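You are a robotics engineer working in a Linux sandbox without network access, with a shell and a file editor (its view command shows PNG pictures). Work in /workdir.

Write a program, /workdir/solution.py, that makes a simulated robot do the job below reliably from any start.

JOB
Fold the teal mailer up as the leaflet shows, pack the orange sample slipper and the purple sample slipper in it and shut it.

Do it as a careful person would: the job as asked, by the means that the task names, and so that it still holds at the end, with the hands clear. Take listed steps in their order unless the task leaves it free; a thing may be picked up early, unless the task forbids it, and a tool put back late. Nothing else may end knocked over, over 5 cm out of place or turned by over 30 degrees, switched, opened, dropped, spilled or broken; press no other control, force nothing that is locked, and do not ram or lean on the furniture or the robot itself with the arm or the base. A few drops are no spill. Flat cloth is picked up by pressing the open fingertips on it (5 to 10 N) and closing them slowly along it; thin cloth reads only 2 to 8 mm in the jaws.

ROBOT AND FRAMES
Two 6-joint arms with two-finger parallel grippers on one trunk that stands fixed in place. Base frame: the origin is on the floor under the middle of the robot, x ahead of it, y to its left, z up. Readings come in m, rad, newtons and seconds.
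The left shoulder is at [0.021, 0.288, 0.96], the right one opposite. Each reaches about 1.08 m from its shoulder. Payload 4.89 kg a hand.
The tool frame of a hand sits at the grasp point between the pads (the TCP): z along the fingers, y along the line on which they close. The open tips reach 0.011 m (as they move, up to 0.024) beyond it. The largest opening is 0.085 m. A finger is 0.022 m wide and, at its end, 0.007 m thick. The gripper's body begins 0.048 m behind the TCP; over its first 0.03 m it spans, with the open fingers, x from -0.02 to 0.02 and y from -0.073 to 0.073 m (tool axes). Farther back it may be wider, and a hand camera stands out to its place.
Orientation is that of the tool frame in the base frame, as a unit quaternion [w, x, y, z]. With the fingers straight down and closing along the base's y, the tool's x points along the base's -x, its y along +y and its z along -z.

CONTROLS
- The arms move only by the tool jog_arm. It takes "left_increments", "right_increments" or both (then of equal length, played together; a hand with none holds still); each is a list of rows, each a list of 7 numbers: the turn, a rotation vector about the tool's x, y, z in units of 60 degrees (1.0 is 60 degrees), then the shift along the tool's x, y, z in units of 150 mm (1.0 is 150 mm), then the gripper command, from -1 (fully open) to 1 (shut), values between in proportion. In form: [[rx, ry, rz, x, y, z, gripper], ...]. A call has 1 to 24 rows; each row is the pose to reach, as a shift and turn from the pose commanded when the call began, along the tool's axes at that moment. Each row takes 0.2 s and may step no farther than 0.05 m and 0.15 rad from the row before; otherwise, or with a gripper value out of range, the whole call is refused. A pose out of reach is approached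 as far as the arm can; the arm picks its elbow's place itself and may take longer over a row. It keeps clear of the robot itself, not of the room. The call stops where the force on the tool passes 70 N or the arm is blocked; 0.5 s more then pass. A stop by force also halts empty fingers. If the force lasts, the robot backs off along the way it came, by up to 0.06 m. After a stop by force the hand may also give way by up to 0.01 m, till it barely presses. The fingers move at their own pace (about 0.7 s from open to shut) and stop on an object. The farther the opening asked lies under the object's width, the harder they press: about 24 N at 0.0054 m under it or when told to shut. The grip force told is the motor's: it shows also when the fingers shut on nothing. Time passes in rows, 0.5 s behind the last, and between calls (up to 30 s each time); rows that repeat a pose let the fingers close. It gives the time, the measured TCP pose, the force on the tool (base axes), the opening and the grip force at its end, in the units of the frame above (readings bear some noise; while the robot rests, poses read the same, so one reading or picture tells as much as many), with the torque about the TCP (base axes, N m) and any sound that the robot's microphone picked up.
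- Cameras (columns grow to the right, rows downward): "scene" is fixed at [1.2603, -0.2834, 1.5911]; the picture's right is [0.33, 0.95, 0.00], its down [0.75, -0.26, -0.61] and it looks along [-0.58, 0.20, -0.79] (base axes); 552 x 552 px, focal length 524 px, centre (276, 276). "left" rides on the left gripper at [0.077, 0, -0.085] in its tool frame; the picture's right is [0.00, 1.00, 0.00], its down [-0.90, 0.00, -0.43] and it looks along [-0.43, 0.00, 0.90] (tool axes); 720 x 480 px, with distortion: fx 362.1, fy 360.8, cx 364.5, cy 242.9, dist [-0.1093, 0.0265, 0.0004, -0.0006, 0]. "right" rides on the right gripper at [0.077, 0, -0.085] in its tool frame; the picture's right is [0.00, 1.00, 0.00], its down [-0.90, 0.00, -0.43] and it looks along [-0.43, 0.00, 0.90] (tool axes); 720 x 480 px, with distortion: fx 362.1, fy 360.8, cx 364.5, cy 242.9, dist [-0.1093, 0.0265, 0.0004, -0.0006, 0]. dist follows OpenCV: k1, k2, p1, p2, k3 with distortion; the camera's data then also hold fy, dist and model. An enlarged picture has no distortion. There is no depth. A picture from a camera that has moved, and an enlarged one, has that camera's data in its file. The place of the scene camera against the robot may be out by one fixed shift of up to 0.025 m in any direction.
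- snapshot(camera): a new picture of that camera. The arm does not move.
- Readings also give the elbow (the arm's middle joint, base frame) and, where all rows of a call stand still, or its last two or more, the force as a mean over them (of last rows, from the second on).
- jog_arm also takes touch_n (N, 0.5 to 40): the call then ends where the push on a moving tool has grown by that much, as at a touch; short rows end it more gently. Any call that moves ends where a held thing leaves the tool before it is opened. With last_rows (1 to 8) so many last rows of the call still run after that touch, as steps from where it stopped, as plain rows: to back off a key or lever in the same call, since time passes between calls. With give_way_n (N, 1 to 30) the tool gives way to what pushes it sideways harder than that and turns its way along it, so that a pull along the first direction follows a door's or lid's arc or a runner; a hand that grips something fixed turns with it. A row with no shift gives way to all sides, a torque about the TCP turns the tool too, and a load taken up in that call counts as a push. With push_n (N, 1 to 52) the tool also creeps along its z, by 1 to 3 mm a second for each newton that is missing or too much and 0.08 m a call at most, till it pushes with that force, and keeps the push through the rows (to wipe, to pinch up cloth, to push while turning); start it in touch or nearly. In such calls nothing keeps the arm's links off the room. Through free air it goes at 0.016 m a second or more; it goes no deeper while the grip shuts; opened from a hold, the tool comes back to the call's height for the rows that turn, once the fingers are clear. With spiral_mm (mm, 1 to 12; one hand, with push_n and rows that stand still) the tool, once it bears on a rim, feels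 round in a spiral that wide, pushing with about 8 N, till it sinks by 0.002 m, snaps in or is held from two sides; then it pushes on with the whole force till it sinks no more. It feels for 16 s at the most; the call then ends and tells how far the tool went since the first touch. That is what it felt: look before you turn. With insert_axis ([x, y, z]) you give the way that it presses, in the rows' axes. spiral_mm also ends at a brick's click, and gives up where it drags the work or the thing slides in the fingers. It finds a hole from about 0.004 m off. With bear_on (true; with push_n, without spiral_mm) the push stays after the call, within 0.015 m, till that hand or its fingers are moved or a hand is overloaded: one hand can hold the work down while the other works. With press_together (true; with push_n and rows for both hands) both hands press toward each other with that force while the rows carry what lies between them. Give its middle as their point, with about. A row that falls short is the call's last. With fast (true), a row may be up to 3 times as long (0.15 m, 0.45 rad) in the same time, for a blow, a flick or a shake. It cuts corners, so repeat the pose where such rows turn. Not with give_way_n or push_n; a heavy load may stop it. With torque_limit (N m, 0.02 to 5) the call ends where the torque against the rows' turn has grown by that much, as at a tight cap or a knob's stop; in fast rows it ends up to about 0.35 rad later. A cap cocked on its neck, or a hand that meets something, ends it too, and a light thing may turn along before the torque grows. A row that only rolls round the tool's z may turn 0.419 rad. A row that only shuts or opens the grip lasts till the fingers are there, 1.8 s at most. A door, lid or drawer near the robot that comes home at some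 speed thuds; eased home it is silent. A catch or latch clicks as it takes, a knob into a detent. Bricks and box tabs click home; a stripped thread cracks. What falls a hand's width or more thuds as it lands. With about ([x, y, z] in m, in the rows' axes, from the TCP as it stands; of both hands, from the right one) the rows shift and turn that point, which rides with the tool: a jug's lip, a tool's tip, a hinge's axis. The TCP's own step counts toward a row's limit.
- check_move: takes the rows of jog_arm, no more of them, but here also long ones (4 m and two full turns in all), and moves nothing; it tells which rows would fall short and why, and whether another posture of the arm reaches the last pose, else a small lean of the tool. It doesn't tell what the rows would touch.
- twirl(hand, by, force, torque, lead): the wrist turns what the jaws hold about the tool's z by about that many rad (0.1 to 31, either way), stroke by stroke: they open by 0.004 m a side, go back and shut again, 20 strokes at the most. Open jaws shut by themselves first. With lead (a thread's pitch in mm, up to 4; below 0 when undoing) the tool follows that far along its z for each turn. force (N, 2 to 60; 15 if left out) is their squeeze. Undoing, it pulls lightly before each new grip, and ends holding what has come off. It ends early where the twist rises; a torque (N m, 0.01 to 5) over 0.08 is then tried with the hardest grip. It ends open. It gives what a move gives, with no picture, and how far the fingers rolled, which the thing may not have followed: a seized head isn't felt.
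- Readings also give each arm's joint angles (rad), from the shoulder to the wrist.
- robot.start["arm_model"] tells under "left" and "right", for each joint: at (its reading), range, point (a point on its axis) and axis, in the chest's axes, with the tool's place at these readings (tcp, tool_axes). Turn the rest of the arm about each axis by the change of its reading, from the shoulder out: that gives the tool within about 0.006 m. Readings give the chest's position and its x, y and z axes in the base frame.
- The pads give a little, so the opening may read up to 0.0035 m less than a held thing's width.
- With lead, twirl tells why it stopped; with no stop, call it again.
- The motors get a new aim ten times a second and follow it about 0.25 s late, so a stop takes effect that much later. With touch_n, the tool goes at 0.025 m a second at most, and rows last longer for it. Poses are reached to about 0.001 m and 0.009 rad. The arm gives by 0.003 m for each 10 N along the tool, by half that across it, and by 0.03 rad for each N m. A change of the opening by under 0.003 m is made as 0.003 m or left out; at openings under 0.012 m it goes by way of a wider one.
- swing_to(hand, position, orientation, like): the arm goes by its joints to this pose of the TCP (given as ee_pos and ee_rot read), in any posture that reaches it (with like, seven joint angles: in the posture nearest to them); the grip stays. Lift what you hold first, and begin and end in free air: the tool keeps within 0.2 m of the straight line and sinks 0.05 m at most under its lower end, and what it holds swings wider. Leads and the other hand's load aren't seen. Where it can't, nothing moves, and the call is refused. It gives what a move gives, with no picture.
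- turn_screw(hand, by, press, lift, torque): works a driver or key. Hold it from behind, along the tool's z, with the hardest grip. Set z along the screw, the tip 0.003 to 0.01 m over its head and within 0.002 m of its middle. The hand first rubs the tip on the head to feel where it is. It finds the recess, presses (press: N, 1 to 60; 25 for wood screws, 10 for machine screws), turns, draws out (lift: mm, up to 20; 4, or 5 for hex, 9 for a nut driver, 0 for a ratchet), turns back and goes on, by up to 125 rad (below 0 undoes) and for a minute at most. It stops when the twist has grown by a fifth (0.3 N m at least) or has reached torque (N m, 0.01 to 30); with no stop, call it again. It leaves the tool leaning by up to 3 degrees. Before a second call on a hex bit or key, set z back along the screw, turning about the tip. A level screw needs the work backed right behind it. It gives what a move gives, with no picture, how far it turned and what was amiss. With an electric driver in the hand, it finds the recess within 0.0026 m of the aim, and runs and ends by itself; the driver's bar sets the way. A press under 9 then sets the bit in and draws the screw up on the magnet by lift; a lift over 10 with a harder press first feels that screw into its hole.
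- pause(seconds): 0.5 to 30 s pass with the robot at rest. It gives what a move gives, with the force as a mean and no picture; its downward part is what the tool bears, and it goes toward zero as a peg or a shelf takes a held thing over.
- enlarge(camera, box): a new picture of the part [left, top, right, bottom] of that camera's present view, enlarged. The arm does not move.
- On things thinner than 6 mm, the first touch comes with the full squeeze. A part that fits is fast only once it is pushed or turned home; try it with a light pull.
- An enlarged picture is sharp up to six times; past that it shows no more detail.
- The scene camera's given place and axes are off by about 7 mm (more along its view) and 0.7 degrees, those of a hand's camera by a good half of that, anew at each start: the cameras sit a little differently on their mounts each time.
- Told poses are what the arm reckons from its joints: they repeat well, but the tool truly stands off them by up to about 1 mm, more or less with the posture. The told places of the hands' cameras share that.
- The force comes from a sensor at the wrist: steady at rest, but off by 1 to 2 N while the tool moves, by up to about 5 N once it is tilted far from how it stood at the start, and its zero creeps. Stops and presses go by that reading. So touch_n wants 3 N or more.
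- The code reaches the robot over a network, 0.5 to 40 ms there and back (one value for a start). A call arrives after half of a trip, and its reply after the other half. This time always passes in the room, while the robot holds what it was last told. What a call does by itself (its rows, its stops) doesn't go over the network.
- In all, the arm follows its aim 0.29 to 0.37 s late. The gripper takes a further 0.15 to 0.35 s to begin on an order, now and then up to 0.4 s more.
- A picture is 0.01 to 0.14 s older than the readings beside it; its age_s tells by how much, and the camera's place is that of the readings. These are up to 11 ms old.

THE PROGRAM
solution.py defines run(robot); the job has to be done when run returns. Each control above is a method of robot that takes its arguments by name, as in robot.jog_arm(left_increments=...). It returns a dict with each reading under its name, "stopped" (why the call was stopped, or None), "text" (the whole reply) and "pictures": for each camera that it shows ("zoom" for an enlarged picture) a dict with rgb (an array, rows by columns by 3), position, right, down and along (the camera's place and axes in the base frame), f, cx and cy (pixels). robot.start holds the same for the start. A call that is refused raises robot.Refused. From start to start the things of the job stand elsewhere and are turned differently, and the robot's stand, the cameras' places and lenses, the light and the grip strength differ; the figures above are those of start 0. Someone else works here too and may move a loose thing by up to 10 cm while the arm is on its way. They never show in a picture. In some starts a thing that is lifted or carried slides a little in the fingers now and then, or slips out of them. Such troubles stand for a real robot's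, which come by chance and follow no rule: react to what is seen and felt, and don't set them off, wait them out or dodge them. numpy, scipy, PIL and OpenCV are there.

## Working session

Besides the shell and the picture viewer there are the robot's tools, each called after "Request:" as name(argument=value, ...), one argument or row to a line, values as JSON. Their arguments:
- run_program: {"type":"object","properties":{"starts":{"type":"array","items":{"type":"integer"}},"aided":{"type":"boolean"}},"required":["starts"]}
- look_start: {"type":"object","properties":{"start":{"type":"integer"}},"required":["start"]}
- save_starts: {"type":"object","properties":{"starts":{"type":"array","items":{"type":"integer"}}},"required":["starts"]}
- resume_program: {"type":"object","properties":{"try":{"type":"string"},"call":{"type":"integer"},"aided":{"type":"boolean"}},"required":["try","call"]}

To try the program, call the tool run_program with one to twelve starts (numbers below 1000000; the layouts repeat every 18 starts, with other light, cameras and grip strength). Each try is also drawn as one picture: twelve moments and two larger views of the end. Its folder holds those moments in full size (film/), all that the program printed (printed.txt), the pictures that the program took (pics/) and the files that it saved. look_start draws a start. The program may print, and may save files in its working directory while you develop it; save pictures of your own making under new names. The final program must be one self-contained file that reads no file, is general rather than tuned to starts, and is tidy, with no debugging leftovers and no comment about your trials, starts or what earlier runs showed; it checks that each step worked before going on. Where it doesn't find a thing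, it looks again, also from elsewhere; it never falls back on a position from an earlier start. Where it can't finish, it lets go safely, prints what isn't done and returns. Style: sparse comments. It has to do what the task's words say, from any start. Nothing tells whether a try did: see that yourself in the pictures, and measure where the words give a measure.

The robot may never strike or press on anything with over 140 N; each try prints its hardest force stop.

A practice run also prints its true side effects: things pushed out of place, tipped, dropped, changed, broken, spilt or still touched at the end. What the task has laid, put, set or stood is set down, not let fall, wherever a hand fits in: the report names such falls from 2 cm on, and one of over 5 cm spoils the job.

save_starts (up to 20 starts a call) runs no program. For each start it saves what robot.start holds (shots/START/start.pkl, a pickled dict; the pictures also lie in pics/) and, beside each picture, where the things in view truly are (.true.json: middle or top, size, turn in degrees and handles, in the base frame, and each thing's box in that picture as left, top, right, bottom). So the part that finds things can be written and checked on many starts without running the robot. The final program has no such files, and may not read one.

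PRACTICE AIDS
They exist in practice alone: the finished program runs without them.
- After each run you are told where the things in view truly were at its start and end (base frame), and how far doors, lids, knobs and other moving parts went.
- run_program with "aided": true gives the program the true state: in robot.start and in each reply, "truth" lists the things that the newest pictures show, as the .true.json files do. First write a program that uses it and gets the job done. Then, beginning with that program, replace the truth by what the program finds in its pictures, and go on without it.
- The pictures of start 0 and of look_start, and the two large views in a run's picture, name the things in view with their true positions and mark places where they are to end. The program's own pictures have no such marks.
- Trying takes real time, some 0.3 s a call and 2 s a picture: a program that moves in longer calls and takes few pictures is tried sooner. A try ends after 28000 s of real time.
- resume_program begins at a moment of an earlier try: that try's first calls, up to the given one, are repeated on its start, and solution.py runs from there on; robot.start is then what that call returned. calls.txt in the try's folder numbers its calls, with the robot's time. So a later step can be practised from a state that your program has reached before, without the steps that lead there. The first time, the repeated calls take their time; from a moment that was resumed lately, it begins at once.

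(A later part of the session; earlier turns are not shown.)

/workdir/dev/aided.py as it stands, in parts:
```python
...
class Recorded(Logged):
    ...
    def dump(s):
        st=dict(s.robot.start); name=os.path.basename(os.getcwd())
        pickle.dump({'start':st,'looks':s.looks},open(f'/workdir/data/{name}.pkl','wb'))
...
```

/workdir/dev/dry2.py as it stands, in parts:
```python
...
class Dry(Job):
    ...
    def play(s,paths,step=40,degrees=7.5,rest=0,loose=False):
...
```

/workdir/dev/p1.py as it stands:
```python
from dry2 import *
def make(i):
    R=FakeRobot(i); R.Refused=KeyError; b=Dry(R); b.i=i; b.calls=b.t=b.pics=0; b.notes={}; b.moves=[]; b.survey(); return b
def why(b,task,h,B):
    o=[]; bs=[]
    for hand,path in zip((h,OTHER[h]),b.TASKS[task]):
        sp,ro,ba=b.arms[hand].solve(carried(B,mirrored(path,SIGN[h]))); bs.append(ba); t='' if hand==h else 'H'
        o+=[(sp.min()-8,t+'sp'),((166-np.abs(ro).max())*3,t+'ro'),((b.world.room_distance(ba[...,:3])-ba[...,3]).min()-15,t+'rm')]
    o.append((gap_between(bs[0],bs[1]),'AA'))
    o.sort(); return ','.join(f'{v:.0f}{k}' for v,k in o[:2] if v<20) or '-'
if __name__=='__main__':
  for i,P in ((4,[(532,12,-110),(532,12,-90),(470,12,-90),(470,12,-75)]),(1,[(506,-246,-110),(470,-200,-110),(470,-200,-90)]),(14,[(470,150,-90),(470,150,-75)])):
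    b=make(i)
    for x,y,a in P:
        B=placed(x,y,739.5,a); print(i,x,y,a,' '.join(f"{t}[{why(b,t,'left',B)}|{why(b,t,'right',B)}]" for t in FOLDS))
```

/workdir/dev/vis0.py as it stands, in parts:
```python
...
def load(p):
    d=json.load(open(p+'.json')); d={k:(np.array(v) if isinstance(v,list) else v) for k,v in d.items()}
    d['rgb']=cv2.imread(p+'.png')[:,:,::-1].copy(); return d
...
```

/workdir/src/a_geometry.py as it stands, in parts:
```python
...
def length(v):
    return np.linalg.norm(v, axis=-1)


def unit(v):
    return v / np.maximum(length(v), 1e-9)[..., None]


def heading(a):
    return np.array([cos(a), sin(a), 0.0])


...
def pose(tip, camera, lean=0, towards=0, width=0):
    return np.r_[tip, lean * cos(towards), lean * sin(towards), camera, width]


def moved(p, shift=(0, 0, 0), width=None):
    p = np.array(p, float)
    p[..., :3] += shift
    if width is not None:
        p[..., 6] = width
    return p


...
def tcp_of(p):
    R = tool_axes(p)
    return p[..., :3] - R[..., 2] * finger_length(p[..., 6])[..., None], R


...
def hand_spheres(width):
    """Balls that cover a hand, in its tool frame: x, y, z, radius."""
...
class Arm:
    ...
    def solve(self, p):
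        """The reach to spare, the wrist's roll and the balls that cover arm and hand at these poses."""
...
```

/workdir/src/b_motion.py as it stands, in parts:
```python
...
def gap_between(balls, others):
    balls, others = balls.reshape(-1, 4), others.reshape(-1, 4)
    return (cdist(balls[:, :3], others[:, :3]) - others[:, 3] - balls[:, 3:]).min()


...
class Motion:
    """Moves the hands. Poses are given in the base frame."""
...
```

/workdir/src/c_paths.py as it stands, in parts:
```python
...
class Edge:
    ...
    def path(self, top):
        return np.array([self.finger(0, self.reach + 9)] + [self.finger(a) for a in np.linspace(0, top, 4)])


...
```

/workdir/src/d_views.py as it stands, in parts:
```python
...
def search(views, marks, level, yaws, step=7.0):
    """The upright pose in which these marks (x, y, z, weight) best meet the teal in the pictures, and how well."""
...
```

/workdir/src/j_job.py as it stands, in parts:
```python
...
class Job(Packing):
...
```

```bash
cd /workdir && cat > dev/l.sh <<'E'
#!/bin/bash
# l.sh RUN START [from call] [to call] [exclude regex]: a run's log; angles are shown only where they changed
python3 - "$@" <<'P'
import sys,glob,re
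a=sys.argv[1:]+['']*5
f=sorted(glob.glob(f'/workdir/runs/{int(a[0]):03d}_start{a[1]}')+glob.glob(f'/workdir/runs/{int(a[0]):03d}_start{a[1]}_*'))[-1]+'/log.txt'
lo,hi=int(a[2] or 0),int(a[3] or 9999); ex=a[4] or 'travel<|view<|^truth'
last={}; box=''; n=0
for l in open(f):
    l=re.sub(r' +',' ',l.rstrip()).replace('[ ','[').replace('. ',' ').replace('.]',']').replace(' ]',']').replace('<_run_code','').replace('<logged','').replace('<<lambda>','')
    m=re.match(r'#(\d+)',l)
    if m: n=int(m.group(1))
    if not lo<=n<=hi or re.search(ex,l) and 'STOP' not in l and 'reach' not in l or re.match(r' (File|~|\^)',l): continue
    def sub(m):
        k,v=m.group(1),int(m.group(2))
        if k in last and abs(last[k]-v)<2: return ''
        last[k]=v; return m.group(0)
    l=re.sub(r' (F|B|Lid|Tk|[lr](?:fe|be|O|T|I|W))=(-?\d+)',sub,l)
    l=re.sub(r'^(#\d+ \w+)<\w+',r'\1',l)
    m=re.search(r' \| BOX.*?tilt \S+',l)
    if m:
        if m.group(0)==box: l=l.replace(box,'')
        box=m.group(0)
    print(l[:400].replace(' tilt 0',''))
P
E
dev/l.sh 49 1 30; echo; dev/l.sh 49 4 171 200;  dev/l.sh 49 4 318
```

```text
#30 move_slipper L[-451.7 395.5 18.9] f[0.1 -0.8 2.4] w58
#31 move_slipper L[-452 402 63] f[0.5 -0.5 -0.5] w57
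STATE unseen: ['Tk', 'rbe', 'rO', 'rT', 'rI', 'rW']
STEP sliding the blank at call 35
#39 nudge R[0.2 58 3.1] f[-3.6 -3.8 19.7] w0
#40 nudge R[0.2 58 3] f[-4.4 -2.5 32.5] w0
#41 nudge R[0.2 58 3] f[-0.1 -0.7 33.7] w0
 MOVED teal mailer [662 -501 741 -53] -> [543 -377 741 -54]
#42 drag R[-205.2 30.2 2.7] f[13 -0.4 34.9] w0 | BOX [-170.4 -20.3 1.5] -1.2
#43 let_go R[5.4 58.6 14.4] f[0.3 0.2 0] w0 | BOX [38.9 7.5 2.5] -1.3
STATE unseen: ['Lid', 'Tk', 'rfe', 'rbe', 'rO', 'rT', 'rI', 'rW']
STEP sliding the blank at call 49
#51 nudge R[0.7 57.7 3] f[-3.1 -4.5 22.8] w0
#52 nudge R[0.7 57.7 2.9] f[-2.4 -5.9 32.9] w0
#53 nudge R[0.7 57.6 3] f[0.7 1 30.9] w0
 MOVED teal mailer [542 -377 741 -54] -> [521 -358 741 -54]
#54 drag R[-33.7 49.7 3.1] f[12.7 0.4 30.4] w0 | BOX [-27.8 -5.8 1.5] 0.3
#55 let_go R[7.6 58 14.9] f[0.2 -0 0] w0 | BOX [9.7 2.2 1.5] -1.3
STATE unseen: ['Tk', 'rfe', 'rbe', 'rO', 'rT', 'rI', 'rW']
STEP folding the front wall at call 59
#61 nudge L[-15.4 33.7 4.4] f[-6.8 -1.1 20.1] w0
#62 nudge L[-15.3 33.8 4.2] f[-6 -0.3 33.2] w0
#63 nudge L[-15.3 33.8 4.2] f[-2.4 -1.3 40.2] w0
#64 nudge L[-15.3 33.8 4.1] f[0.2 -0.8 43.3] w0
#66 bite (l f[1 -1 43]) R[24.7 -151.2 0.1] f[-1.9 -0.7 6.9] w0
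#67 bite (l f[0 -1 44]) R[25.1 -147.1 0.3] f[-0.1 -0.1 1.6] w0
#68 bite (l f[0 -1 43]) R[24.8 -145.2 0.4] f[0.4 -0 1.8] w0
#69 bite (l f[0 -1 43]) R[24.8 -144.2 0.5] f[0.5 -0.3 1.6] w0
#70 bite (l f[0 -1 43]) R[24.7 -143 0.6] f[0.4 -2.9 2] w0
#71 bite (l f[0 -0 43]) R[24.7 -143 0.6] f[-1.1 -10.6 2.9] w0
#72 bite (l f[0 -0 43]) R[24.8 -142.9 0.7] f[0.4 -13.9 3.2] w0
#73 lift_edge (l f[0 -0 43]) R[24.7 -142.7 2.5] f[1.6 -13.2 -0.7] w0 F=2
#74 lift_edge (l f[0 -0 43]) R[24.7 -142.4 6.3] f[1.5 -12 -0.9] w0 F=5
#75 lift_edge (l f[-0 0 43]) R[25 -141.6 10.6] f[3.5 -15.5 -0.8] w0 F=9
#76 lift_edge (l f[0 0 43]) R[24.8 -141.1 14.3] f[1.8 -12.7 -1.4] w0 F=12
#77 lift_edge (l f[0 1 43]) R[24.9 -139.5 19.8] f[2.2 -16.1 -0.3] w0 F=17
#78 lift_edge (l f[-0 1 43]) R[24.9 -137.9 24.3] f[2.1 -15.6 0.7] w0 F=21
#79 lift_edge (l f[-0 1 44]) R[25.1 -130.1 31] f[-0.1 -0.2 0.3] w0 F=5
TROUBLE folding the front wall Trouble('the flap slipped off the finger')
#80 come_free (l f[0 1 43]) R[25.2 -130.3 59.9] f[-0 0.1 -0.2] w0
#81 come_free L[-24.3 36.8 5.8] f[0.3 0.1 0.1] w0 | BOX [-6.4 1.6 2.5] 0.3
#82 travel R[-70.8 -147.5 333.5] f[0 -0.3 1.1] w85 | BOX [-6.4 1.6 1.5] 0.3 right hand out of reach, approached as far as the arm can: row 10 (row 10: the arm would meet the robot's body; short by 0.039 m and 0.087 rad)
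FAILED Traceback (most recent call last):
 try: b.work(); log('DONE'); print('done')
 self.step("folding the front wall", lambda: folds["front"] > 86, lambda: self.fold_front("right"))
 super().step(what,done,logged,tries)
 self.look()
 before=state(s.world); s.views(); s.absorb(); s.mark('look',before)
 self.withdraw_both()
 self.withdraw(h)
 self.travel(h, goal)
 self.go(h, self.route(h, goal, skip))
 self.play({h: np.vstack(path)}, **options)
 raise Trouble(f"a move was stopped ({reply['stopped'] or 'out of reach'})")
a_geometry.Trouble: a move was stopped (out of reach)


STATE F:84 B:79 lfe:90 lbe:87 rfe:89 rbe:88 unseen: ['B', 'lO', 'lI', 'rI']
STEP standing the walls upright at call 171
#173 stand_walls R[50 -110 45.3] f[0.3 -0.3 -0.8] w0 F=85 B=79 lfe=90 lbe=87 rfe=89 rbe=88 | BOX [-0.1 5.6 2.5] 1.8
 MOVED teal mailer [502 2 742 -88] -> [490 0 741 -92]
#175 stand_walls R[50.1 55.9 235.2] f[0.4 0.4 -0.8] w0 B=92 Lid=2 | BOX [1.9 -6.4 1.5] -2.2
#176 stand_walls R[50.3 106.9 284.2] f[0.1 -0 -0.7] w0
STATE F:85 B:92 lfe:89 lbe:87 rfe:89 rbe:88 unseen: ['B', 'lO', 'lT', 'lI']
STEP standing the walls upright at call 180
#182 stand_walls R[50 -109.5 45.1] f[-0 0.3 -1.1] w0 F=87 | BOX [-0.3 5.1 2.5] 1.3
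 MOVED teal mailer [495 0 742 -91] -> [483 -1 741 -95]
#184 stand_walls R[49.9 55.5 234.6] f[0.4 0.5 -0.7] w0 | BOX [1.2 -6.8 1.5] -2.7
#185 stand_walls R[50 107.1 284.7] f[-0 0.1 -0.6] w0
STATE F:87 B:92 lfe:89 lbe:87 rfe:89 rbe:87 unseen: ['B', 'lO', 'lT', 'lI']
STEP standing the walls upright at call 189
#191 stand_walls R[49.7 -109.8 45.5] f[0.4 0.4 -0.9] w0 | BOX [0.6 3.9 2.5] 1.2
 MOVED teal mailer [487 -2 742 -94] -> [477 -2 741 -97]
#193 stand_walls R[50.1 56.2 235.3] f[0.1 0.5 -1] w0 | BOX [1.5 -6 1.5] -1.8
#194 stand_walls R[50.2 106.8 284.7] f[0.3 0.1 -1] w0
STATE F:87 B:92 lfe:89 lbe:87 rfe:89 rbe:87 unseen: ['B', 'lO', 'lT', 'lI']
STEP folding the left side at call 198
#200 nudge R[19.7 5.6 3.3] f[3 -2.4 16.8] w0
STATE F:89 B:90 lfe:90 lbe:90 lO:90 lT:86 lI:93 rfe:90 rbe:90 rO:90 rT:87 rI:92 unseen: ['F', 'B', 'lbe', 'rbe']
STEP folding the left wing at call 320
#322 nudge R[34.8 -66.6 66.8] f[2.5 -1 16.6] w0 F=90 B=90 lfe=90 lT=86 lI=93 rfe=90 rbe=90 rO=90 rT=87 rI=92
#323 nudge R[34.8 -66.1 66.6] f[0.9 -1.8 26.3] w0
#325 fold_wing L[-75.3 39.4 106.3] f[-2.2 -0.3 -0.6] w0 (r f[2 0 27]) lbe=90 lO=90 lW=131
#326 fold_wing L[-58.5 59.8 106.2] f[-0.4 -1.8 0] w0 (r f[1 0 26]) B=88 Lid=-4 lW=172
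#327 fold_wing L[-92.5 32.1 104.1] f[1 0.4 -0.9] w0 (r f[2 -0 26]) Lid=-2 lW=99
#328 nudge L[-122.5 22.2 123.2] f[1 1.8 -0.5] w0 (r f[1 0 26]) lW=91
#329 let_go R[34 -65.3 79.4] f[0.9 -0.5 -1.1] w0
STATE F:91 B:89 lfe:90 lbe:90 lO:90 lT:86 lI:93 lW:91 rfe:90 rbe:90 rO:90 rT:87 rI:92 unseen: ['F', 'B', 'lbe', 'rbe']
STEP folding the right wing at call 334
#336 nudge L[-35.7 -68 66.5] f[-1.2 -1.5 16.5] w0
#337 nudge L[-35.7 -67.9 66.2] f[-1.6 -3.3 30.4] w0
#338 nudge L[-35.6 -68.3 66.3] f[2.6 1.8 27.7] w0
#339 nudge L[-35.7 -68.3 66.3] f[-0.6 0.4 27.9] w0
#341 fold_wing (l f[-1 0 28]) R[74.7 39.8 106.2] f[4.2 -1 -1.3] w0 rW=132
#342 fold_wing (l f[-1 0 28]) R[57.7 61.5 106.1] f[2.2 -1.6 -1.2] w0 Lid=-5 rW=172
#343 fold_wing (l f[-1 -0 28]) R[91.7 33.5 103.7] f[1.1 0.1 -0.8] w0 rW=99
#344 nudge (l f[-1 0 28]) R[121.3 23.5 122.9] f[0.6 0.2 -0.6] w0 rW=91
#345 let_go L[-36.5 -69.5 78.1] f[0.2 0.4 -0.9] w0
STATE F:90 B:89 lfe:90 lbe:90 lO:90 lT:86 lI:93 lW:91 rfe:90 rbe:90 rO:90 rT:87 rI:92 rW:91 unseen: ['F', 'B', 'lbe', 'rbe']
STEP shutting the lid at call 350
#352 back_up L[-0.4 73.1 35] f[-1.6 2.8 -0.9] w0 | BOX [-0.9 -1.1 1.5] 0.4
#354 fold_tuck R[-0.2 -30.9 181.5] f[-0.8 -0.3 2.1] w0 B=91 Lid=18 Tk=85
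#355 fold_tuck R[-0.3 -48.5 135.1] f[0 -1.6 2.6] w0 Lid=36 Tk=111 | BOX [-1.1 0.9 1.5] 0.4
#356 fold_tuck R[0.4 1.5 268.5] f[0.6 0.3 -1.6] w0 Lid=15 Tk=57
#358 shut_lid R[0 25.7 229.2] f[0 0.6 -1.2] w42
#359 shut_lid R[-0 7.7 215.4] f[0.2 1.3 -1] w42 Lid=18
#360 shut_lid R[0.3 -7.4 197.5] f[1.3 0.9 0.1] w42 Lid=24 Tk=69
#361 shut_lid R[-0.1 -9.6 193.8] f[1 0.7 0.1] w42 Tk=71 right hand out of reach, approached as far as the arm can: row 2 (row 2: the arm would meet the other arm; short by 0.01 m and 0.0 rad)
TROUBLE shutting the lid Trouble('a move was stopped (out of reach)')
#362 come_free R[-0.1 -9.7 193.4] f[0.6 0.7 0.3] w58 Lid=27
#363 come_free R[-0.4 -11.5 197.8] f[0.5 1.4 -1] w58 Tk=68 right hand out of reach, approached as far as the arm can: row 1 (row 1: the arm would meet the other arm; short by 0.005 m and 0.0 rad)
FAILED Traceback (most recent call last):
 action()
 try: action()
 action(h)
 self.go(h, p, step=8, loose=True)
 self.play({h: np.vstack(path)}, **options)
 raise Trouble(f"a move was stopped ({reply['stopped'] or 'out of reach'})")
a_geometry.Trouble: a move was stopped (out of reach)

During handling of the above exception, another exception occurred:

Traceback (most recent call last):
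a_geometry.Trouble: a move was stopped (out of reach)
```

```bash
cd /workdir && dev/l.sh 49 7 50 66 | cut -c1-110; dev/l.sh 49 15 50 66 | cut -c1-110;  dev/l.sh 49 7 201 402 'travel<|view<|^truth|bite|nudge<press|STATE' | cut -c1-150 | sed 's/([lr] f[^)]*) *//; s/ w0//'
```

```text
#50 bite (l f[-1 1 42]) R[25.2 -147.3 0.2] f[-0.3 -2.1 2.9] w0
#51 bite (l f[-1 1 42]) R[25.6 -146.2 0.3] f[-1 -1.1 3] w0
#52 bite (l f[-1 0 42]) R[25.2 -143.9 0.2] f[-0.4 -1.9 3] w0
#53 bite (l f[-1 1 42]) R[25.4 -143.4 0.2] f[-1.3 -3.1 3] w0
#54 bite (l f[-1 1 42]) R[25.4 -143.6 0.3] f[1.9 -7 1.5] w0
#55 bite (l f[-2 1 42]) R[25.4 -143.6 0.3] f[2.7 -13.1 0.6] w0
#56 bite (l f[-2 2 43]) R[25.4 -143.5 0.4] f[3.4 -15.7 0.7] w0
#57 lift_edge (l f[-1 2 42]) R[25.3 -143.5 3.1] f[3.1 -12.3 -1.5] w0 F=2
#58 lift_edge (l f[-1 2 42]) R[25.5 -142.9 7] f[2.9 -14.7 -1.3] w0 F=6
#59 lift_edge (l f[-1 2 42]) R[25.4 -142.3 10.5] f[3.2 -14.4 -0.9] w0 F=9
#60 lift_edge (l f[-2 2 42]) R[25.5 -142 13.7] f[2.5 -12.6 -1.2] w0 F=12
#61 lift_edge (l f[-1 2 43]) R[25.4 -140.6 19.2] f[3 -14.7 -0.3] w0 F=17
#62 lift_edge (l f[-2 2 43]) R[25.2 -138.8 24.6] f[2.5 -12.9 0] w0 F=22
#63 lift_edge (l f[-2 2 43]) R[25.2 -136 30.9] f[2.9 -14.2 2] w0 F=28
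#64 lift_edge (l f[-1 2 42]) R[25.4 -132.1 37.3] f[2.2 -12.3 2.9] w0 F=35
#65 lift_edge (l f[-1 2 42]) R[25.4 -126.5 44.5] f[1.3 -11.8 3.9] w0 F=43
#66 lift_edge (l f[-1 2 42]) R[25.2 -119.3 51.3] f[0.5 -9.7 5.9] w0 F=52
#50 bite (l f[-2 2 43]) R[26.4 -147.3 -0.5] f[0.1 -1.5 3] w0
#51 bite (l f[-3 2 43]) R[26.2 -145.6 -0.6] f[-0.2 -2 2.8] w0
#52 bite (l f[-2 3 43]) R[26 -144.1 -0.4] f[0 -1.7 2.8] w0
#53 bite (l f[-2 3 43]) R[25.9 -143.3 -0.5] f[-0.1 -2.7 3] w0
#54 bite (l f[-3 2 44]) R[26 -143.3 -0.5] f[-1.5 -6 3.1] w0
#55 bite (l f[-2 3 44]) R[26 -143.2 -0.4] f[-0.7 -12.1 2.9] w0
#56 bite (l f[-2 3 44]) R[26 -143.2 -0.4] f[-0.5 -12 2.8] w0
#57 bite (l f[-2 3 44]) R[26.3 -142.9 -0.4] f[-1.6 -14.7 2.6] w0
#58 lift_edge (l f[-3 4 44]) R[26.2 -142.9 0.9] f[1.7 -14.3 -0.7] w0
#59 lift_edge (l f[-3 3 44]) R[26.3 -142.7 4.7] f[2.3 -14 -1.1] w0 F=5
#60 lift_edge (l f[-3 4 44]) R[26.3 -142.2 9.7] f[2.5 -13.3 -1] w0 F=9
#61 lift_edge (l f[-3 4 44]) R[26.4 -141.4 13.2] f[1.8 -13.3 -1.4] w0 F=12
#62 lift_edge (l f[-3 4 44]) R[26.3 -140.1 17.7] f[0.6 -14.8 -0.5] w0 F=16
#63 lift_edge (l f[-3 4 44]) R[26.7 -138.3 23.1] f[1.8 -16.1 0.9] w0 F=21
#64 lift_edge (l f[-3 4 44]) R[26.5 -135.7 29.3] f[1.9 -14.6 2.4] w0 F=27
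#65 lift_edge (l f[-3 4 44]) R[26.4 -131.6 36.4] f[0.2 -13.2 3.2] w0 F=34
#66 lift_edge (l f[-2 4 44]) R[26.2 -126.2 43.5] f[0.3 -11.2 4.3] w0 F=42
STEP folding the left side at call 201
#213 lift_edge L[-246.4 -13 5.3] f[-5.3 1 -0.4] F=87 B=92 lfe=88 lbe=88 lO=2 rfe=90 rbe=87
#214 lift_edge L[-245.4 -13.2 14.7] f[-7 -0.4 0.2] lT=4 lI=3
#215 lift_edge L[-243.7 -13.1 24.1] f[-6.3 0.8 0.5] lO=4 lT=7 lI=6
#216 lift_edge L[-241.5 -13 33.1] f[-4.7 -0.8 -0.1] lO=7
#217 lift_edge L[-237.1 -12.8 44.6] f[-4.4 0.4 1.1] lO=9 lT=11 lI=10
#218 lift_edge L[-232.7 -12.9 53.9] f[-5.8 0.2 0.9] lO=12 lT=13 lI=12
#219 lift_edge L[-224.8 -13.1 65.8] f[-4.4 -0.7 0.9] lO=15 lT=18 lI=14
#220 lift_edge L[-215 -13.1 78.3] f[-3.7 0.9 -0.6] lO=20 lT=22
#221 lift_edge L[-201.1 -13.2 90.5] f[-2.6 -0.9 0.5] lO=24 lT=29
#222 raise_side L[-146.2 -33.3 106.5] f[-7.6 -0.1 0.3] B=83 lO=44 lT=48 lI=12 lW=4
#223 raise_side L[-194.4 -12.7 93.5] f[-0.4 -0.6 0.4] lO=32 lT=31 lI=5
#224 nudge L[-243.9 -12.4 93.3] f[0.4 -0.4 0.3] lO=17 lT=22
#226 nudge R[19.8 4.6 2.9] f[-0.3 2 14.2]
#227 roll_side L[-101.1 -0 82.2] f[-2.9 -1.7 1.5] w78 lfe=90 lbe=90 lO=90 lT=40 lI=8
#228 roll_side L[-78.6 -0.5 61.3] f[-3.4 -2.2 3.1] w58 lT=72 lI=14
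#229 roll_side L[-83 0.1 14.9] f[1.2 -1.5 1.4] w44 B=85 lT=94 lI=54
#230 roll_side L[-87.5 -0.4 13.2] f[-1.6 -1 -0.2] w30 lT=98 lI=61
#231 roll_side L[-90.2 -0.4 14.1] f[-6 -1.9 0.7] w23 lT=85 lI=80
#232 roll_side L[-93.1 -0.2 15.2] f[-3.9 -1.8 0.2] w16 lT=72 lI=101
#233 roll_side L[-94 -0.1 15.6] f[0.9 -2.9 4.1] w14 lI=104
#234 roll_side L[-96.1 -0.2 15.5] f[3.5 -1.5 1.5] w12 lT=69 lI=111
#235 roll_side L[-97 -0.5 14.8] f[-4.2 -2 2.8] w9 lT=78 lI=102
#236 roll_side L[-96.5 -0.2 14.8] f[1.9 0.2 3.1] w10 lI=104
#237 roll_side L[-97.1 -0.3 14.6] f[-1.6 -0.1 4.7] w9 lT=80 lI=100 heard: click, click
#238 roll_side L[-96.6 -0.2 14] f[-0.1 -0.3 0.1] w14 B=88
#239 roll_side L[-96.6 -0.4 14.2] f[-0.1 -0.2 0.1] w17 
#240 roll_side L[-96.7 -0.4 14.2] f[-0.3 0.2 -0.1] w30 
#241 nudge L[-96.3 -0.5 68.9] f[-0.7 -0.8 -0.7] w30 
#242 fold_side L[-97 -0.5 80.1] f[-0.5 -0.1 -0.7] 
#243 fold_side L[-96.6 -0.7 67.8] f[-0.1 -5.8 17.7] lT=85 lI=94
#244 fold_side L[-97.8 -0.4 79.4] f[-0.3 0 -0.2] 
#245 let_go R[20 3.8 14.6] f[0.5 -0.9 -1.4]
STEP folding the right side at call 250
#261 lift_edge R[246.5 -11.9 4.9] f[6.9 0.6 0.1] rO=2
#262 lift_edge R[245.7 -12 14.2] f[6 0 0.2] rO=4 rT=3 rI=3
#263 lift_edge R[244.1 -12 23.5] f[4.8 -0.4 0.4] rO=6 rT=5 rI=5
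#264 lift_edge R[241.7 -11.9 32.3] f[5.2 -0.3 0.4] rT=8 rI=7
#265 lift_edge R[237.7 -12 43.4] f[4.8 0.2 0.5] rO=10 rT=10 rI=10
#266 lift_edge R[232.7 -11.8 54.3] f[4.6 -0.5 0.7] rO=13 rT=12
#267 lift_edge R[224.9 -12 65.2] f[4.3 -0.3 0.6] rO=16 rT=17 rI=14
#268 lift_edge R[214.6 -11.9 78.2] f[3.9 -0.4 1.1] rO=21 rT=21
#269 lift_edge R[201.4 -12 89.8] f[3.2 0.9 0.8] rO=25 rT=27
#270 raise_side R[146.4 -32.3 107.8] f[1.7 0.1 0.7] rO=44 rT=49 rI=12
#271 raise_side R[194.4 -12.2 94.4] f[-0.1 -0.4 0.4] rO=32 rT=32 rI=5
#272 nudge R[244.2 -12.1 94.5] f[-0.6 -0.6 0] rT=22
#274 nudge L[-20.2 5.1 2.7] f[-0.2 4 15]
#275 roll_side R[100.9 -0 82.5] f[0.8 0.1 2.2] w78 rbe=90 rO=90 rT=41 rI=8
#276 roll_side R[78.3 -0.1 61.1] f[0.1 -0.3 2.2] w57 rT=76 rI=12
#277 roll_side R[83.3 -0 16.2] f[-0.4 -1.1 2.2] w47 rT=100 rI=46
#278 roll_side R[87.2 -0.3 13.5] f[1.7 -1.4 -0.1] w30 rI=59
#279 roll_side R[89.3 -0.5 14] f[5.8 -2.2 0.3] w25 rT=91 rI=72 | BOX [-0.9 -0.9 1.5] -0.4
#280 roll_side R[92.9 -0.4 15.2] f[6 -1 -0.2] w16 rT=73 rI=101 | BOX [-2.1 -0.2 1.5] -0.4
#281 roll_side R[96.1 -0.3 15.7] f[3.5 -3.2 5.4] w9 rT=71 rI=109
#282 roll_side R[95.8 -0.2 15.3] f[-5.4 -2.3 3.4] w12 | BOX [-0.9 -0.9 1.5] -0.4
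#283 roll_side R[96.6 0 14.9] f[3 -2.3 2.5] w9 rT=79 rI=101
#284 roll_side R[96.4 -0.3 14.9] f[-2 0 3.1] w10
#285 roll_side R[96.7 0 14.7] f[1.5 -1.4 2.7] w9 F=89 heard: click, click
#286 roll_side R[96 0.3 13.8] f[0.1 -0.3 0.2] w14 rI=99
#287 roll_side R[96 0.1 14.1] f[0.1 -0.2 0.2] w18
#288 roll_side R[95.8 -0.3 13.7] f[0.2 -0.4 0.3] w30
#289 nudge R[96.2 -0.6 69.2] f[0.1 -0.7 -0.5] w30
#290 fold_side R[96.5 -0.2 79.8] f[-0.2 -0.6 -0.6]
#291 fold_side R[95.8 -0.6 67.7] f[0.1 -6.4 22] rT=88 rI=92
#292 fold_side R[97 -0.1 79.8] f[0.1 -0.8 -0.3]
#293 let_go L[-20.9 2.9 14.3] f[-1.8 -0.4 -0.2]
STEP packing the purple slipper at call 298
#300 move_slipper R[-118.7 485.9 6.3] f[0.4 -0.6 -0.1] w82
 MOVED purple sample slipper [1013 -65 761 -48] -> [1021 -64 761 -63] tilt 2
#301 move_slipper R[-118.8 485.3 9.3] f[0.7 -1.2 1.9] w35
 MOVED purple sample slipper [1021 -64 761 -63] -> [1021 -64 778 -63] tilt 3
#302 move_slipper R[-118.6 484.9 27] f[0.5 -1 -0.9] w35
 MOVED purple sample slipper [1021 -64 778 -63] -> [813 -109 796 59] tilt 6
 MOVED purple sample slipper [813 -109 796 59] -> [791 -114 779 70] tilt 3
 MOVED purple sample slipper [791 -114 779 70] -> [790 -114 768 70] tilt 3
#305 move_slipper R[-24.5 313.1 17.1] f[-0.1 0.2 1.6] w35
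#306 move_slipper R[-24.3 313.2 9.5] f[0.9 -1.1 7.7] w35
#307 move_slipper R[-23.5 313.2 7.1] f[-0.2 -0.2 1.9] w59
#308 move_slipper R[-21.6 328.6 48.9] f[0.2 -0.7 1.1] w59
STEP packing the purple slipper at call 313
#315 move_slipper L[-28.6 262.2 21.4] f[-3.4 -1.7 2.6] w63
 MOVED purple sample slipper [790 -115 760 70] -> [798 -115 762 75] tilt 2
#316 move_slipper L[-28.5 262.1 22] f[-1.9 -1.9 -0.5] w34
 MOVED purple sample slipper [798 -115 762 75] -> [798 -115 782 75] tilt 2
#317 move_slipper L[-28.6 261.8 40.9] f[-2.1 -2 -0.6] w34
 MOVED purple sample slipper [798 -115 782 75] -> [556 -59 1041 154] tilt 4
 MOVED purple sample slipper [556 -59 1041 154] -> [535 -56 851 170] tilt 1
 MOVED purple sample slipper [535 -56 851 170] -> [535 -56 776 170] tilt 1
#320 move_slipper L[17.5 31.1 35.4] f[-0.8 0.5 -1.4] w33
 MOVED purple sample slipper [535 -56 776 170] -> [535 -56 766 170] tilt 1
#321 move_slipper L[17.4 31 25.5] f[0.5 -0.3 -1.1] w33
#322 move_slipper L[17.2 31.5 25.5] f[0 -0.2 -0.6] w58
#323 move_slipper L[23.3 15.8 66.9] f[-0.2 0.5 -2] w58
STEP packing the orange slipper at call 327
#329 move_slipper L[-116.7 -207.7 18.6] f[-2.3 0.6 1.8] w64
#330 move_slipper L[-116.5 -207.6 18.7] f[-1.4 -0.3 0.1] w34
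 MOVED orange sample slipper [326 62 763 -9] -> [326 62 784 -9] tilt 2
#331 move_slipper L[-116.5 -207.8 39.2] f[-1.3 -0.9 0.1] w34
 MOVED orange sample slipper [326 62 784 -9] -> [467 -78 853 -18] tilt 2
 MOVED orange sample slipper [467 -78 853 -18] -> [468 -78 777 -18] tilt 2
#333 move_slipper L[-16.5 -29.6 32.4] f[-1.1 -1.1 0.1] w34
 MOVED orange sample slipper [468 -78 777 -18] -> [468 -78 767 -18] tilt 2
#334 move_slipper L[-16.5 -29.4 22.4] f[-2.1 -0.6 1] w34
#335 move_slipper L[-16.9 -29.7 22] f[-1 -1.8 0.4] w58
#336 move_slipper L[-22.6 -29.5 66.7] f[-0.8 -0.7 0.6] w58
STEP folding the left wing at call 340
#346 fold_wing L[-75.1 39 106.3] f[-5.7 -1.7 -2.2] lW=131
#347 fold_wing L[-58.2 60.8 106.3] f[-3.8 -3.5 -1.5] Lid=-5 lW=172
#348 fold_wing L[-92.3 32.8 103.7] f[-2.6 -1.7 -0.8] Lid=-2 lW=99
#349 nudge L[-121.9 22.9 123] f[-1.9 -1.9 -1.9] lW=91
#350 let_go R[35 -67.1 78.1] f[-0.3 -0.6 0]
STEP folding the right wing at call 355
#361 fold_wing R[75.2 39.4 105.4] f[4.1 -1.6 -0.7] F=91 rW=131
#362 fold_wing R[57.7 60.7 105.5] f[1.7 -3.2 -1.1] Lid=-5 rW=172
#363 fold_wing R[91.6 32.7 103.2] f[-0.2 -0.6 -0.2] Lid=-2 rW=98
#364 nudge R[121.5 23.4 122.8] f[-0.4 -0.7 -0.4] rW=91
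#365 let_go L[-35.9 -68.1 77.9] f[-1.4 -1.4 0]
STEP shutting the lid at call 370
#372 back_up R[-0.2 74.2 34.5] f[-0.1 0.7 3.1]
#374 fold_tuck L[-0.4 -31 180.7] f[-0.1 -0.5 2.9] B=91 Lid=18 Tk=86
#375 fold_tuck L[-0.4 -49.3 134.5] f[-1.9 -1.8 4.2] Lid=36 Tk=109
#376 fold_tuck L[-0.6 1.2 268.4] f[-1.4 -0.2 0.2] Lid=15 Tk=56
#378 shut_lid L[-0.6 25.5 228.8] f[0 -0.9 -1.1] w43
#379 shut_lid L[-0.8 7.7 215.2] f[-0.6 0.3 -0.6] w43 Lid=18
#380 shut_lid L[-0.5 -8.1 197.7] f[0.2 0.1 -1.1] w43 Lid=25 Tk=66
#381 shut_lid L[-0.3 -18.4 178] f[0.8 -0.6 0.3] w43 Lid=31 Tk=78
#382 shut_lid L[-0.4 -28.7 150.9] f[-0.5 -1.3 1.6] w43 Lid=40 Tk=92
#383 shut_lid L[-0.6 -32.9 125.1] f[0.6 -3.2 1.9] w43 Lid=51 Tk=103 | BOX [-0.5 1.9 1.5] 0.3
#384 shut_lid L[-0.7 -34.3 108.9] f[0.3 -3.5 0.7] w44 Lid=58 Tk=108
#385 shut_lid L[-0.6 -36.1 98.6] f[-0.3 -3.3 0.1] w43 Lid=62
#386 shut_lid L[-0.5 -38.6 92.3] f[-2.2 -3 2.4] w43 Lid=66
#387 shut_lid L[-0.6 -40.8 86.4] f[-0.4 -2.5 1.5] w43 Lid=70 Tk=106
#388 shut_lid L[-0.6 -54.4 85.2] f[-0.7 0.7 -1.2] w61 Tk=102
#389 shut_lid L[-0.1 -64.6 86.1] f[-0.4 0.6 0.7] w76 Lid=73
#390 shut_lid L[-0 -69.9 82.3] f[-1.3 -0.4 2.7] w80 Lid=80 Tk=98 | BOX [0.5 -1.9 1.5] 0.3
#391 shut_lid L[-0.5 -71.2 68.6] f[-0.8 -0.1 3] w80 F=89 Lid=88 Tk=91
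#392 nudge L[-0.2 -69.6 62.9] f[-1 1.9 8.2] w82 Lid=91 Tk=89
#393 nudge L[-0.3 -71.3 88.8] f[-1 -0.7 -0.5]
#394 shut_lid L[-0.7 -55.1 98.3] f[-0.4 -0.9 0.1]
#395 shut_lid L[-0.6 -54.8 63.5] f[-1.4 -1.6 7.1]
#396 nudge L[-0.5 -55.4 120.7] f[-1.4 -0.5 -0.6]
#397 nudge R[-0 88.6 44.9] f[0 -0.1 2.5]
DONE
```

```bash
cd /workdir && cat > dev/s_probe.py <<'E'
from aided import *
def incs(b,h,part):
    (tcp,R),(tcp0,R0)=tcp_of(part),tcp_of(b.aim[h])
    return np.c_[Rotation.from_matrix(R0.T@R).as_rotvec()/(np.pi/3),(tcp-tcp0)@R0/150,np.clip(1-2*part[:,6]/85,-1,1)].tolist()
def run(robot):
    b=Job(robot); rg=np.random.default_rng(1); out=[]
    def probe(paths):
        try: r=robot.check_move(**{h+'_increments':incs(b,h,p) for h,p in paths.items()})['text']
        except robot.Refused as e: r='REFUSED '+str(e)
        out.append((paths,dict(b.aim),r))
    home=dict(b.aim)
    def ok(h,p): sp,ro,_=b.arms[h].solve(p); return np.abs(ro).max()<140 and sp[0]>30
    for n in range(170):
        while True:
            h=HANDS[n%2]; g=OTHER[h]
            a=pose([rg.uniform(420,700),rg.uniform(-150,150),rg.uniform(760,950)],rg.uniform(0,360),rg.uniform(0,40),rg.uniform(0,360),85)
            e=pose(a[:3]+np.r_[rg.normal(0,50,2),rg.uniform(-20,200)],rg.uniform(0,360),rg.uniform(0,40),rg.uniform(0,360),85)
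            d=heading(-SIGN[h]*90+rg.uniform(-50,50))
            far=np.array([moved(e,d*t) for t in np.arange(600,-100,-10.)]); th=b.arms[g].solve(a)[2]
            gaps=np.array([gap_between(x,th) for x in b.arms[h].solve(far)[2]])
            if gaps.min()>0 or gaps[0]<80: continue
            k=np.argmax(gaps<65); p=np.array([moved(far[k],-d*t) for t in np.arange(24)*5.])
            if ok(h,p) and ok(g,a): break
        probe({h:p,g:np.array([a]*24)})
    for h in HANDS:
        g=OTHER[h]
        b.play({g:[pose([500,-SIGN[g]*750,1250],180,width=85)],h:[pose([550,-SIGN[h]*350,1200],180,width=85)]}) if g=='right' else b.play({g:[pose([550,420,1300],180,width=85)],h:[pose([550,-350,1200],180,width=85)]})
        for n in range(110):
            while True:
                d=heading(SIGN[h]*rg.uniform(-25,75))
                e=pose(np.r_[b.arms[h].base[:2],rg.uniform(750,1300)]+d*150,rg.uniform(0,360),rg.uniform(0,45),rg.uniform(0,360),85)
                far=np.array([moved(e,d*t) for t in np.arange(600,-100,-10.)])
                sp,ro,ba=b.arms[h].solve(far); n0=len(hand_spheres(0))
                gaps=np.array([min(gap_between(x[:n0],x[n0:n0+6]),s if i>30 else 999,(length(x[:n0,:2]-b.arms[h].base[:2])-x[:n0,3]-70).min()) for i,(x,s) in enumerate(zip(ba,sp))])
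                k=np.argmax(gaps<110); p=np.array([moved(far[k],-d*t) for t in np.arange(24)*8.])
                if k and ok(h,p): break
            probe({h:p})
    pickle.dump((robot.start,out),open('/workdir/data/probe.pkl','wb'))
E
cat > solution.py <<'E'
import sys; sys.path.insert(0,'/workdir/dev')
from s_probe import run
E
```

```text
(no output)
```

Request:
run_program(
  starts=[1],
  aided=true,
)

```text
start 1: the program ran to its end; ended at 25 s after 392 calls; force stops 0; side effects: none; picture: runs/050_start1/film.png
truly, at the start (base frame, m): teal mailer middle [0.662, -0.501, 0.741], turned -53.0 degrees; orange sample slipper middle [0.421, -0.221, 0.761], turned 97.0 degrees; teal mailer inside top [0.666, -0.498, 0.743], turned -53.0 degrees; purple sample slipper middle [0.932, -0.678, 0.761], turned 154.0 degrees; teal mailer front wall middle [0.583, -0.561, 0.741], turned to 0.0 degrees (shut 90.0, open 0.0); teal mailer left front ear middle [0.506, -0.459, 0.741], turned to -0.0 degrees (shut 90.0, open 0.0); teal mailer left inner wall middle [0.539, -0.338, 0.741], turned to 0.0 degrees (shut 90.0, open 0.0); teal mailer left back ear middle [0.664, -0.339, 0.741], turned to 0.0 degrees (shut 90.0, open 0.0); teal mailer left wall top middle [0.56, -0.366, 0.741], turned to 0.0 degrees (shut 90.0, open 0.0); teal mailer left lid wing middle [0.753, -0.289, 0.741], turned to 0.0 degrees (shut 90.0, open 0.0); mailer leaflet middle [0.909, -0.122, 0.873], turned -47.0 degrees; teal mailer right front ear middle [0.661, -0.662, 0.741], turned to -0.0 degrees (shut 90.0, open 0.0); teal mailer left outer wall middle [0.582, -0.394, 0.741], turned to 0.0 degrees (shut 90.0, open 0.0); teal mailer right outer wall middle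 [0.743, -0.607, 0.741], turned to 0.0 degrees (shut 90.0, open 0.0); teal mailer right wall top middle [0.765, -0.635, 0.741], turned to 0.0 degrees (shut 90.0, open 0.0); teal mailer back wall middle [0.742, -0.44, 0.741], turned to -0.0 degrees (shut 90.0, open 0.0)
truly, at the end (base frame, m): teal mailer middle [0.662, -0.501, 0.741], turned -53.0 degrees; orange sample slipper middle [0.421, -0.221, 0.761], turned 97.0 degrees; teal mailer inside top [0.666, -0.498, 0.743], turned -53.0 degrees; purple sample slipper middle [0.932, -0.678, 0.761], turned 154.0 degrees
truly, parts that move: teal mailer front wall turns from 90 (shut) to 0 (open) degrees: 0 at the start, 0 to 0 on the way, 0 at the end; teal mailer left front ear turns from 90 (shut) to 0 (open) degrees: -0 at the start, -0 to -0 on the way, -0 at the end; teal mailer left inner wall turns from 90 (shut) to 0 (open) degrees: 0 at the start, 0 to 0 on the way, 0 at the end; teal mailer left back ear turns from 90 (shut) to 0 (open) degrees: 0 at the start, 0 to 0 on the way, 0 at the end; teal mailer left wall top turns from 90 (shut) to 0 (open) degrees: 0 at the start, 0 to 0 on the way, 0 at the end; teal mailer left lid wing turns from 90 (shut) to 0 (open) degrees: 0 at the start, 0 to 0 on the way, 0 at the end; teal mailer right front ear turns from 90 (shut) to 0 (open) degrees: -0 at the start, -0 to -0 on the way, -0 at the end; teal mailer left outer wall turns from 90 (shut) to 0 (open) degrees: 0 at the start, 0 to 0 on the way, 0 at the end
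```

```bash
cd /workdir; cat > /tmp/b.py <<'E'
import pickle
st,out=pickle.load(open('/workdir/data/probe.pkl','rb'))
for i in (0,1,2,171,172,173): print(i,out[i][2][:600],'\n')
E
python3 /tmp/b.py
```

```text
0 left hand would fall short: row 16, 17, 18, 19, 20, 21, 22, 23, 24 (row 16: the arm would meet the other arm; short by 0.007 m and 0.0 rad; another posture of the arm reaches the last pose) 

1 right hand would fall short: row 20, 21, 22, 23, 24 (row 20: the arm would meet the other arm; short by 0.003 m and 0.0 rad; no clear posture reaches the last pose from here; it does with the tool turned by [0.419, -0.279, -0.157] rad about the base axes) 

2 every row is in reach 

171 left hand would fall short: row 14, 15, 16, 17, 18, 19, 20, 21, 22, 23, 24 (row 14: the arm would meet the robot's body; short by 0.004 m and 0.0 rad; no clear posture reaches the last pose from here) 

172 every row is in reach 

173 left hand would fall short: row 20, 21, 22, 23, 24 (row 20: the arm would meet the robot's body; short by 0.009 m and 0.0 rad; no clear posture reaches the last pose from here; it does with the tool turned by [0.471, 0.14, -0.175] rad about the base axes) 
```

```bash
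cd /workdir && cat > /tmp/b.py <<'E'
import sys,re; sys.path.insert(0,'/workdir/dev')
from p1 import *
st,out=pickle.load(open('/workdir/data/probe.pkl','rb'))
class R: start=st
b=Motion(R); n0=len(hand_spheres(0))
def nm(i): return 'f' if i<32 else ['b96','b122','b150','b178','b208','b242','b270','cam','cam2','box','box2','u0','u1','u2','u3','u4','u5','F0','F1','F2','F3','F4','F5','F6','F7','w0','w1','w2','x0','x1','x2'][i-32]
A=[];free=[];B=[];FB=[]
for paths,aim,t in out:
    m=re.search(r'\(row (\d+): ([^;]*); short by ([\d.]+) m',t); h=list(paths)[0]; p=paths[h]
    if 'REFUSED' in t: print(t[:100]); continue
    if m and int(m.group(1))==1: continue
    if m: k=int(m.group(1))-1; q=moved(p[k],unit(p[0,:3]-p[1,:3])*min(float(m.group(3))*1000,8))
    else: q=p[-1]
    sp,ro,x=b.arms[h].solve(q); x=x[0]
    if len(paths)==2:
        y=b.arms[OTHER[h]].solve(paths[OTHER[h]][0])[2][0]; D=cdist(x[:,:3],y[:,:3])-x[:,3:]-y[:,3]; i,j=np.unravel_index(D.argmin(),D.shape)
        (A if m else free).append((round(D.min()),'-'.join(sorted([nm(i),nm(j)])),m.group(2)[-9:] if m and 'other' not in m.group(2) else ''))
    else:
        D=cdist(x[:n0,:3],x[n0:n0+6,:3])-x[:n0,3:]-x[n0:n0+6,3]; 
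        (B if m else FB).append((h[0],round(sp[0]+165),round(D.min()),round((length(x[:n0,:2]-b.arms[h].base[:2])-x[:n0,3]).min()),q[:3].round(),round(length(q[3:5])),m.group(2)[-14:] if m else ''))
print(' '.join(f'{a}:{n}{r}' for a,n,r in sorted(A,reverse=True))); print('free',' '.join(f'{a}:{n}' for a,n,r in sorted(free)))
pickle.dump((B,FB),open('/tmp/B.pkl','wb'))
for r in sorted(B,key=lambda r:-r[1])[::3]: print(*r)
print('free'); 
for r in sorted(FB,key=lambda r:r[1])[:12]: print(*r)
print(b.arms['right'].__dict__)
E
python3 /tmp/b.py
```

```text
3:f-x2 2:b208-f 1:f-x2 1:b270-f 1:b270-f 1:b208-f 0:f-x2 0:b270-f 0:b208-f 0:b208-f -1:f-x2 -1:f-x2 -1:b208-x0 -1:b208-f -1:b208-f -1:b178-x0 -2:f-x2 -2:b270-f -2:b208-f -2:b208-box2 -3:f-x1 -3:cam-f -3:box2-x2 -3:b270-f -3:b208-f -3:b178-f -3:b178-box -4:b270-x0 -4:b270-box2 -5:f-x0 -5:b150-f -6:box-x2 -6:box-x1 -6:b270-x0 -6:b270-cam -6:b178-box -7:f-w2 -7:cam-x0 -7:box-x2 -7:b270-x2 -7:b178-f -7:b150-f -7:b122-b270 -8:cam-x2 -8:b270-x2 -8:b270-x0 -8:b208-cam -8:b208-b270 -8:b208-b270 -8:b178-x0 -8:b178-f -8:b178-b270 -8:b150-f -8:b122-f -9:b208-box -9:b178-f -9:b178-cam -9:b178-b270 -9:b150-f -9:b150-b270 -10:cam-x2 -10:cam-x2 -10:cam-x2 -10:box2-x2 -10:b208-cam -11:b270-cam -11:b270-box -11:b208-x1 -11:b178-w2 -12:b270-x2 -12:b270-x0 -12:b270-b270 -13:f-f -13:b270-x2 -13:b270-x1 -13:b270-x0 -13:b270-cam -14:cam-x2 -14:b270-cam -14:b270-b270 -14:b270-b270 -14:b178-cam -15:cam-f -15:box-box2 -15:b270-x1 -16:f-f -16:b178-cam -19:cam-f -19:box-cam -19:b150-f -20:b122-cam -21:b150-f -21:b150-cam -23:b122-f -24:b122-box -26:cam-f
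free -43:b96-cam -35:b122-cam -31:b122-box -31:box-box -28:b96-cam -27:b122-f -27:cam-f -26:box-cam2 -26:box2-f -26:cam-f -25:b122-f -25:b96-f -25:cam-cam -22:b122-f -22:b96-f -22:cam-f -20:b122-f -20:box-f -20:box-f -20:cam-f -19:cam-f -18:b122-box -18:box2-f -17:b178-cam -16:b122-cam -16:b122-f -16:box2-cam -16:cam-f -15:cam-cam -14:cam-cam2 -14:cam-f -14:f-f -12:f-f -11:b150-cam -11:cam-f -11:cam2-f -11:f-f -10:b122-cam -10:b96-f -10:cam-f -10:f-f -10:f-f -9:f-f -9:f-f -8:b122-cam -8:b270-w2 -8:cam-f -8:f-f -7:b178-f -5:b270-x0 -5:b270-x1 -4:f-f -4:f-f -2:b178-cam -2:b178-f -2:box-f -2:f-f -1:cam-f 1:b122-f 1:b122-f 1:box-cam 2:f-f 3:box2-f 5:box-f 7:f-f 10:b122-cam 10:cam-x2 11:x0-x2 18:b270-u5 19:b150-f 25:f-x1 45:b270-cam
l 490 126 90 [ 168.  314. 1181.] 13 e robot's body
l 487 76 98 [ 137.  210. 1196.] 35 e robot's body
l 482 112 84 [ 108.  246. 1181.] 11 m this posture
r 478 212 98 [ 287. -345. 1250.] 20 e robot's body
l 471 226 97 [ 290.  391. 1242.] 25 e robot's body
r 469 100 68 [ 205. -450. 1193.] 16 m this posture
l 466 50 69 [ 274.  442. 1215.] 42 m this posture
r 464 95 45 [ 118. -304. 1155.] 3 m this posture
r 455 70 63 [  97. -299. 1138.] 13 m this posture
r 451 153 81 [ 219. -379. 1165.] 4 e robot's body
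l 447 192 5 [ 114.  402. 1246.] 21 e robot's body
l 438 228 16 [  94.  359. 1288.] 25 m this posture
r 432 125 91 [ 200. -442. 1137.] 10 e robot's body
r 426 171 44 [ 122. -270. 1265.] 8 m this posture
r 418 169 70 [ 117. -319. 1262.] 4 m this posture
l 415 187 36 [ 159.  391. 1276.] 9 m this posture
l 403 170 87 [ 165.  252. 1196.] 33 m this posture
l 388 46 53 [ 166.  389. 1076.] 26 e robot's body
l 379 92 53 [ 108.  321. 1116.] 20 m this posture
l 372 73 29 [  99.  313. 1095.] 14 m this posture
r 364 29 69 [ 105. -302. 1059.] 2 m this posture
l 356 45 44 [ 140.  405. 1056.] 23 e robot's body
l 354 9 94 [ 224.  337. 1042.] 36 e robot's body
r 348 23 142 [ 220. -350. 1017.] 38 e robot's body
r 340 20 134 [ 247. -304. 1033.] 28 e robot's body
r 338 27 89 [ 163. -358.  998.] 42 e robot's body
l 328 21 137 [222. 321. 996.] 24 e robot's body
l 324 22 150 [231. 310. 967.] 36 e robot's body
l 314 97 52 [ 105.  332. 1019.] 34 e robot's body
r 308 33 71 [ 176. -335. 1018.] 4 e robot's body
r 303 20 181 [ 211. -278.  936.] 40 e robot's body
l 298 36 43 [ 178.  409. 1012.] 17 e robot's body
r 292 52 113 [ 234. -379.  991.] 3 e robot's body
r 276 146 179 [ 123. -209.  827.] 39 e robot's body
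r 266 31 157 [ 268. -296.  964.] 26 e robot's body
l 262 85 153 [299. 495. 987.] 12 e robot's body
r 257 28 72 [ 226. -366.  980.] 10 e robot's body
l 252 83 73 [ 136.  224. 1062.] 37 m this posture
l 246 25 149 [163. 242. 953.] 3 e robot's body
r 242 34 134 [ 258. -469.  940.] 1 e robot's body
r 236 34 56 [ 166. -364.  965.] 20 e robot's body
l 224 18 124 [141. 273. 918.] 12 e robot's body
r 218 22 116 [ 206. -277.  917.] 1 e robot's body
r 214 40 33 [ 190. -374.  969.] 27 e robot's body
l 201 94 188 [201. 254. 772.] 32 e robot's body
l 198 11 161 [276. 316. 897.] 9 e robot's body
l 196 41 82 [180. 450. 859.] 37 e robot's body
l 189 16 100 [192. 467. 805.] 33 e robot's body
l 186 18 121 [154. 204. 874.] 22 e robot's body
l 181 30 132 [152. 190. 910.] 14 e robot's body
l 175 24 152 [223. 301. 827.] 26 e robot's body
r 171 71 84 [ 138. -294.  885.] 43 e robot's body
l 165 18 181 [314. 392. 841.] 30 e robot's body
r 159 10 98 [ 153. -293.  803.] 27 e robot's body
r 156 35 130 [ 202. -272.  848.] 1 e robot's body
l 154 117 155 [229. 311. 825.] 34 e robot's body
l 153 100 198 [297. 196. 838.] 25 e robot's body
l 152 62 177 [289. 484. 793.] 6 e robot's body
r 152 81 170 [ 162. -200.  820.] 0 e robot's body
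l 150 107 140 [228. 354. 774.] 26 e robot's body
r 149 121 210 [ 412. -564.  827.] 28 e robot's body
l 147 126 212 [319. 209. 802.] 17 e robot's body
r 146 116 218 [ 336. -531.  754.] 9 e robot's body
free
r 161 58 111 [ 250. -372.  920.] 23 
r 163 65 96 [ 294. -391.  970.] 36 
r 168 81 108 [ 145. -189.  991.] 39 
r 293 103 -7 [ 132. -443. 1058.] 43 
r 333 177 226 [ 137. -176. 1292.] 32 
r 334 209 208 [ 129. -173. 1288.] 26 
l 354 190 221 [ 309.  361. 1245.] 40 
r 361 222 217 [ 315. -443. 1259.] 36 
r 371 224 236 [ 284. -296. 1238.] 35 
r 380 219 238 [ 316. -427. 1223.] 44 
l 381 235 225 [ 260.  261. 1236.] 38 
r 390 138 -7 [ 110. -363. 1142.] 33 
{'base': array([  60. , -419.9,  959.8]), 'shoulder_side': np.float64(137.978), 'elbow_side': np.float64(7.016699999999995), 'wrist_side': np.float64(134.0374), 'upper': np.float64(424.9649319372683), 'fore': np.float64(392.016912785338), 'link': np.float64(100.02293000000006), 'hand': np.float64(242.03155999999998), 'load': array([], shape=(0, 4), dtype=float64)}
```

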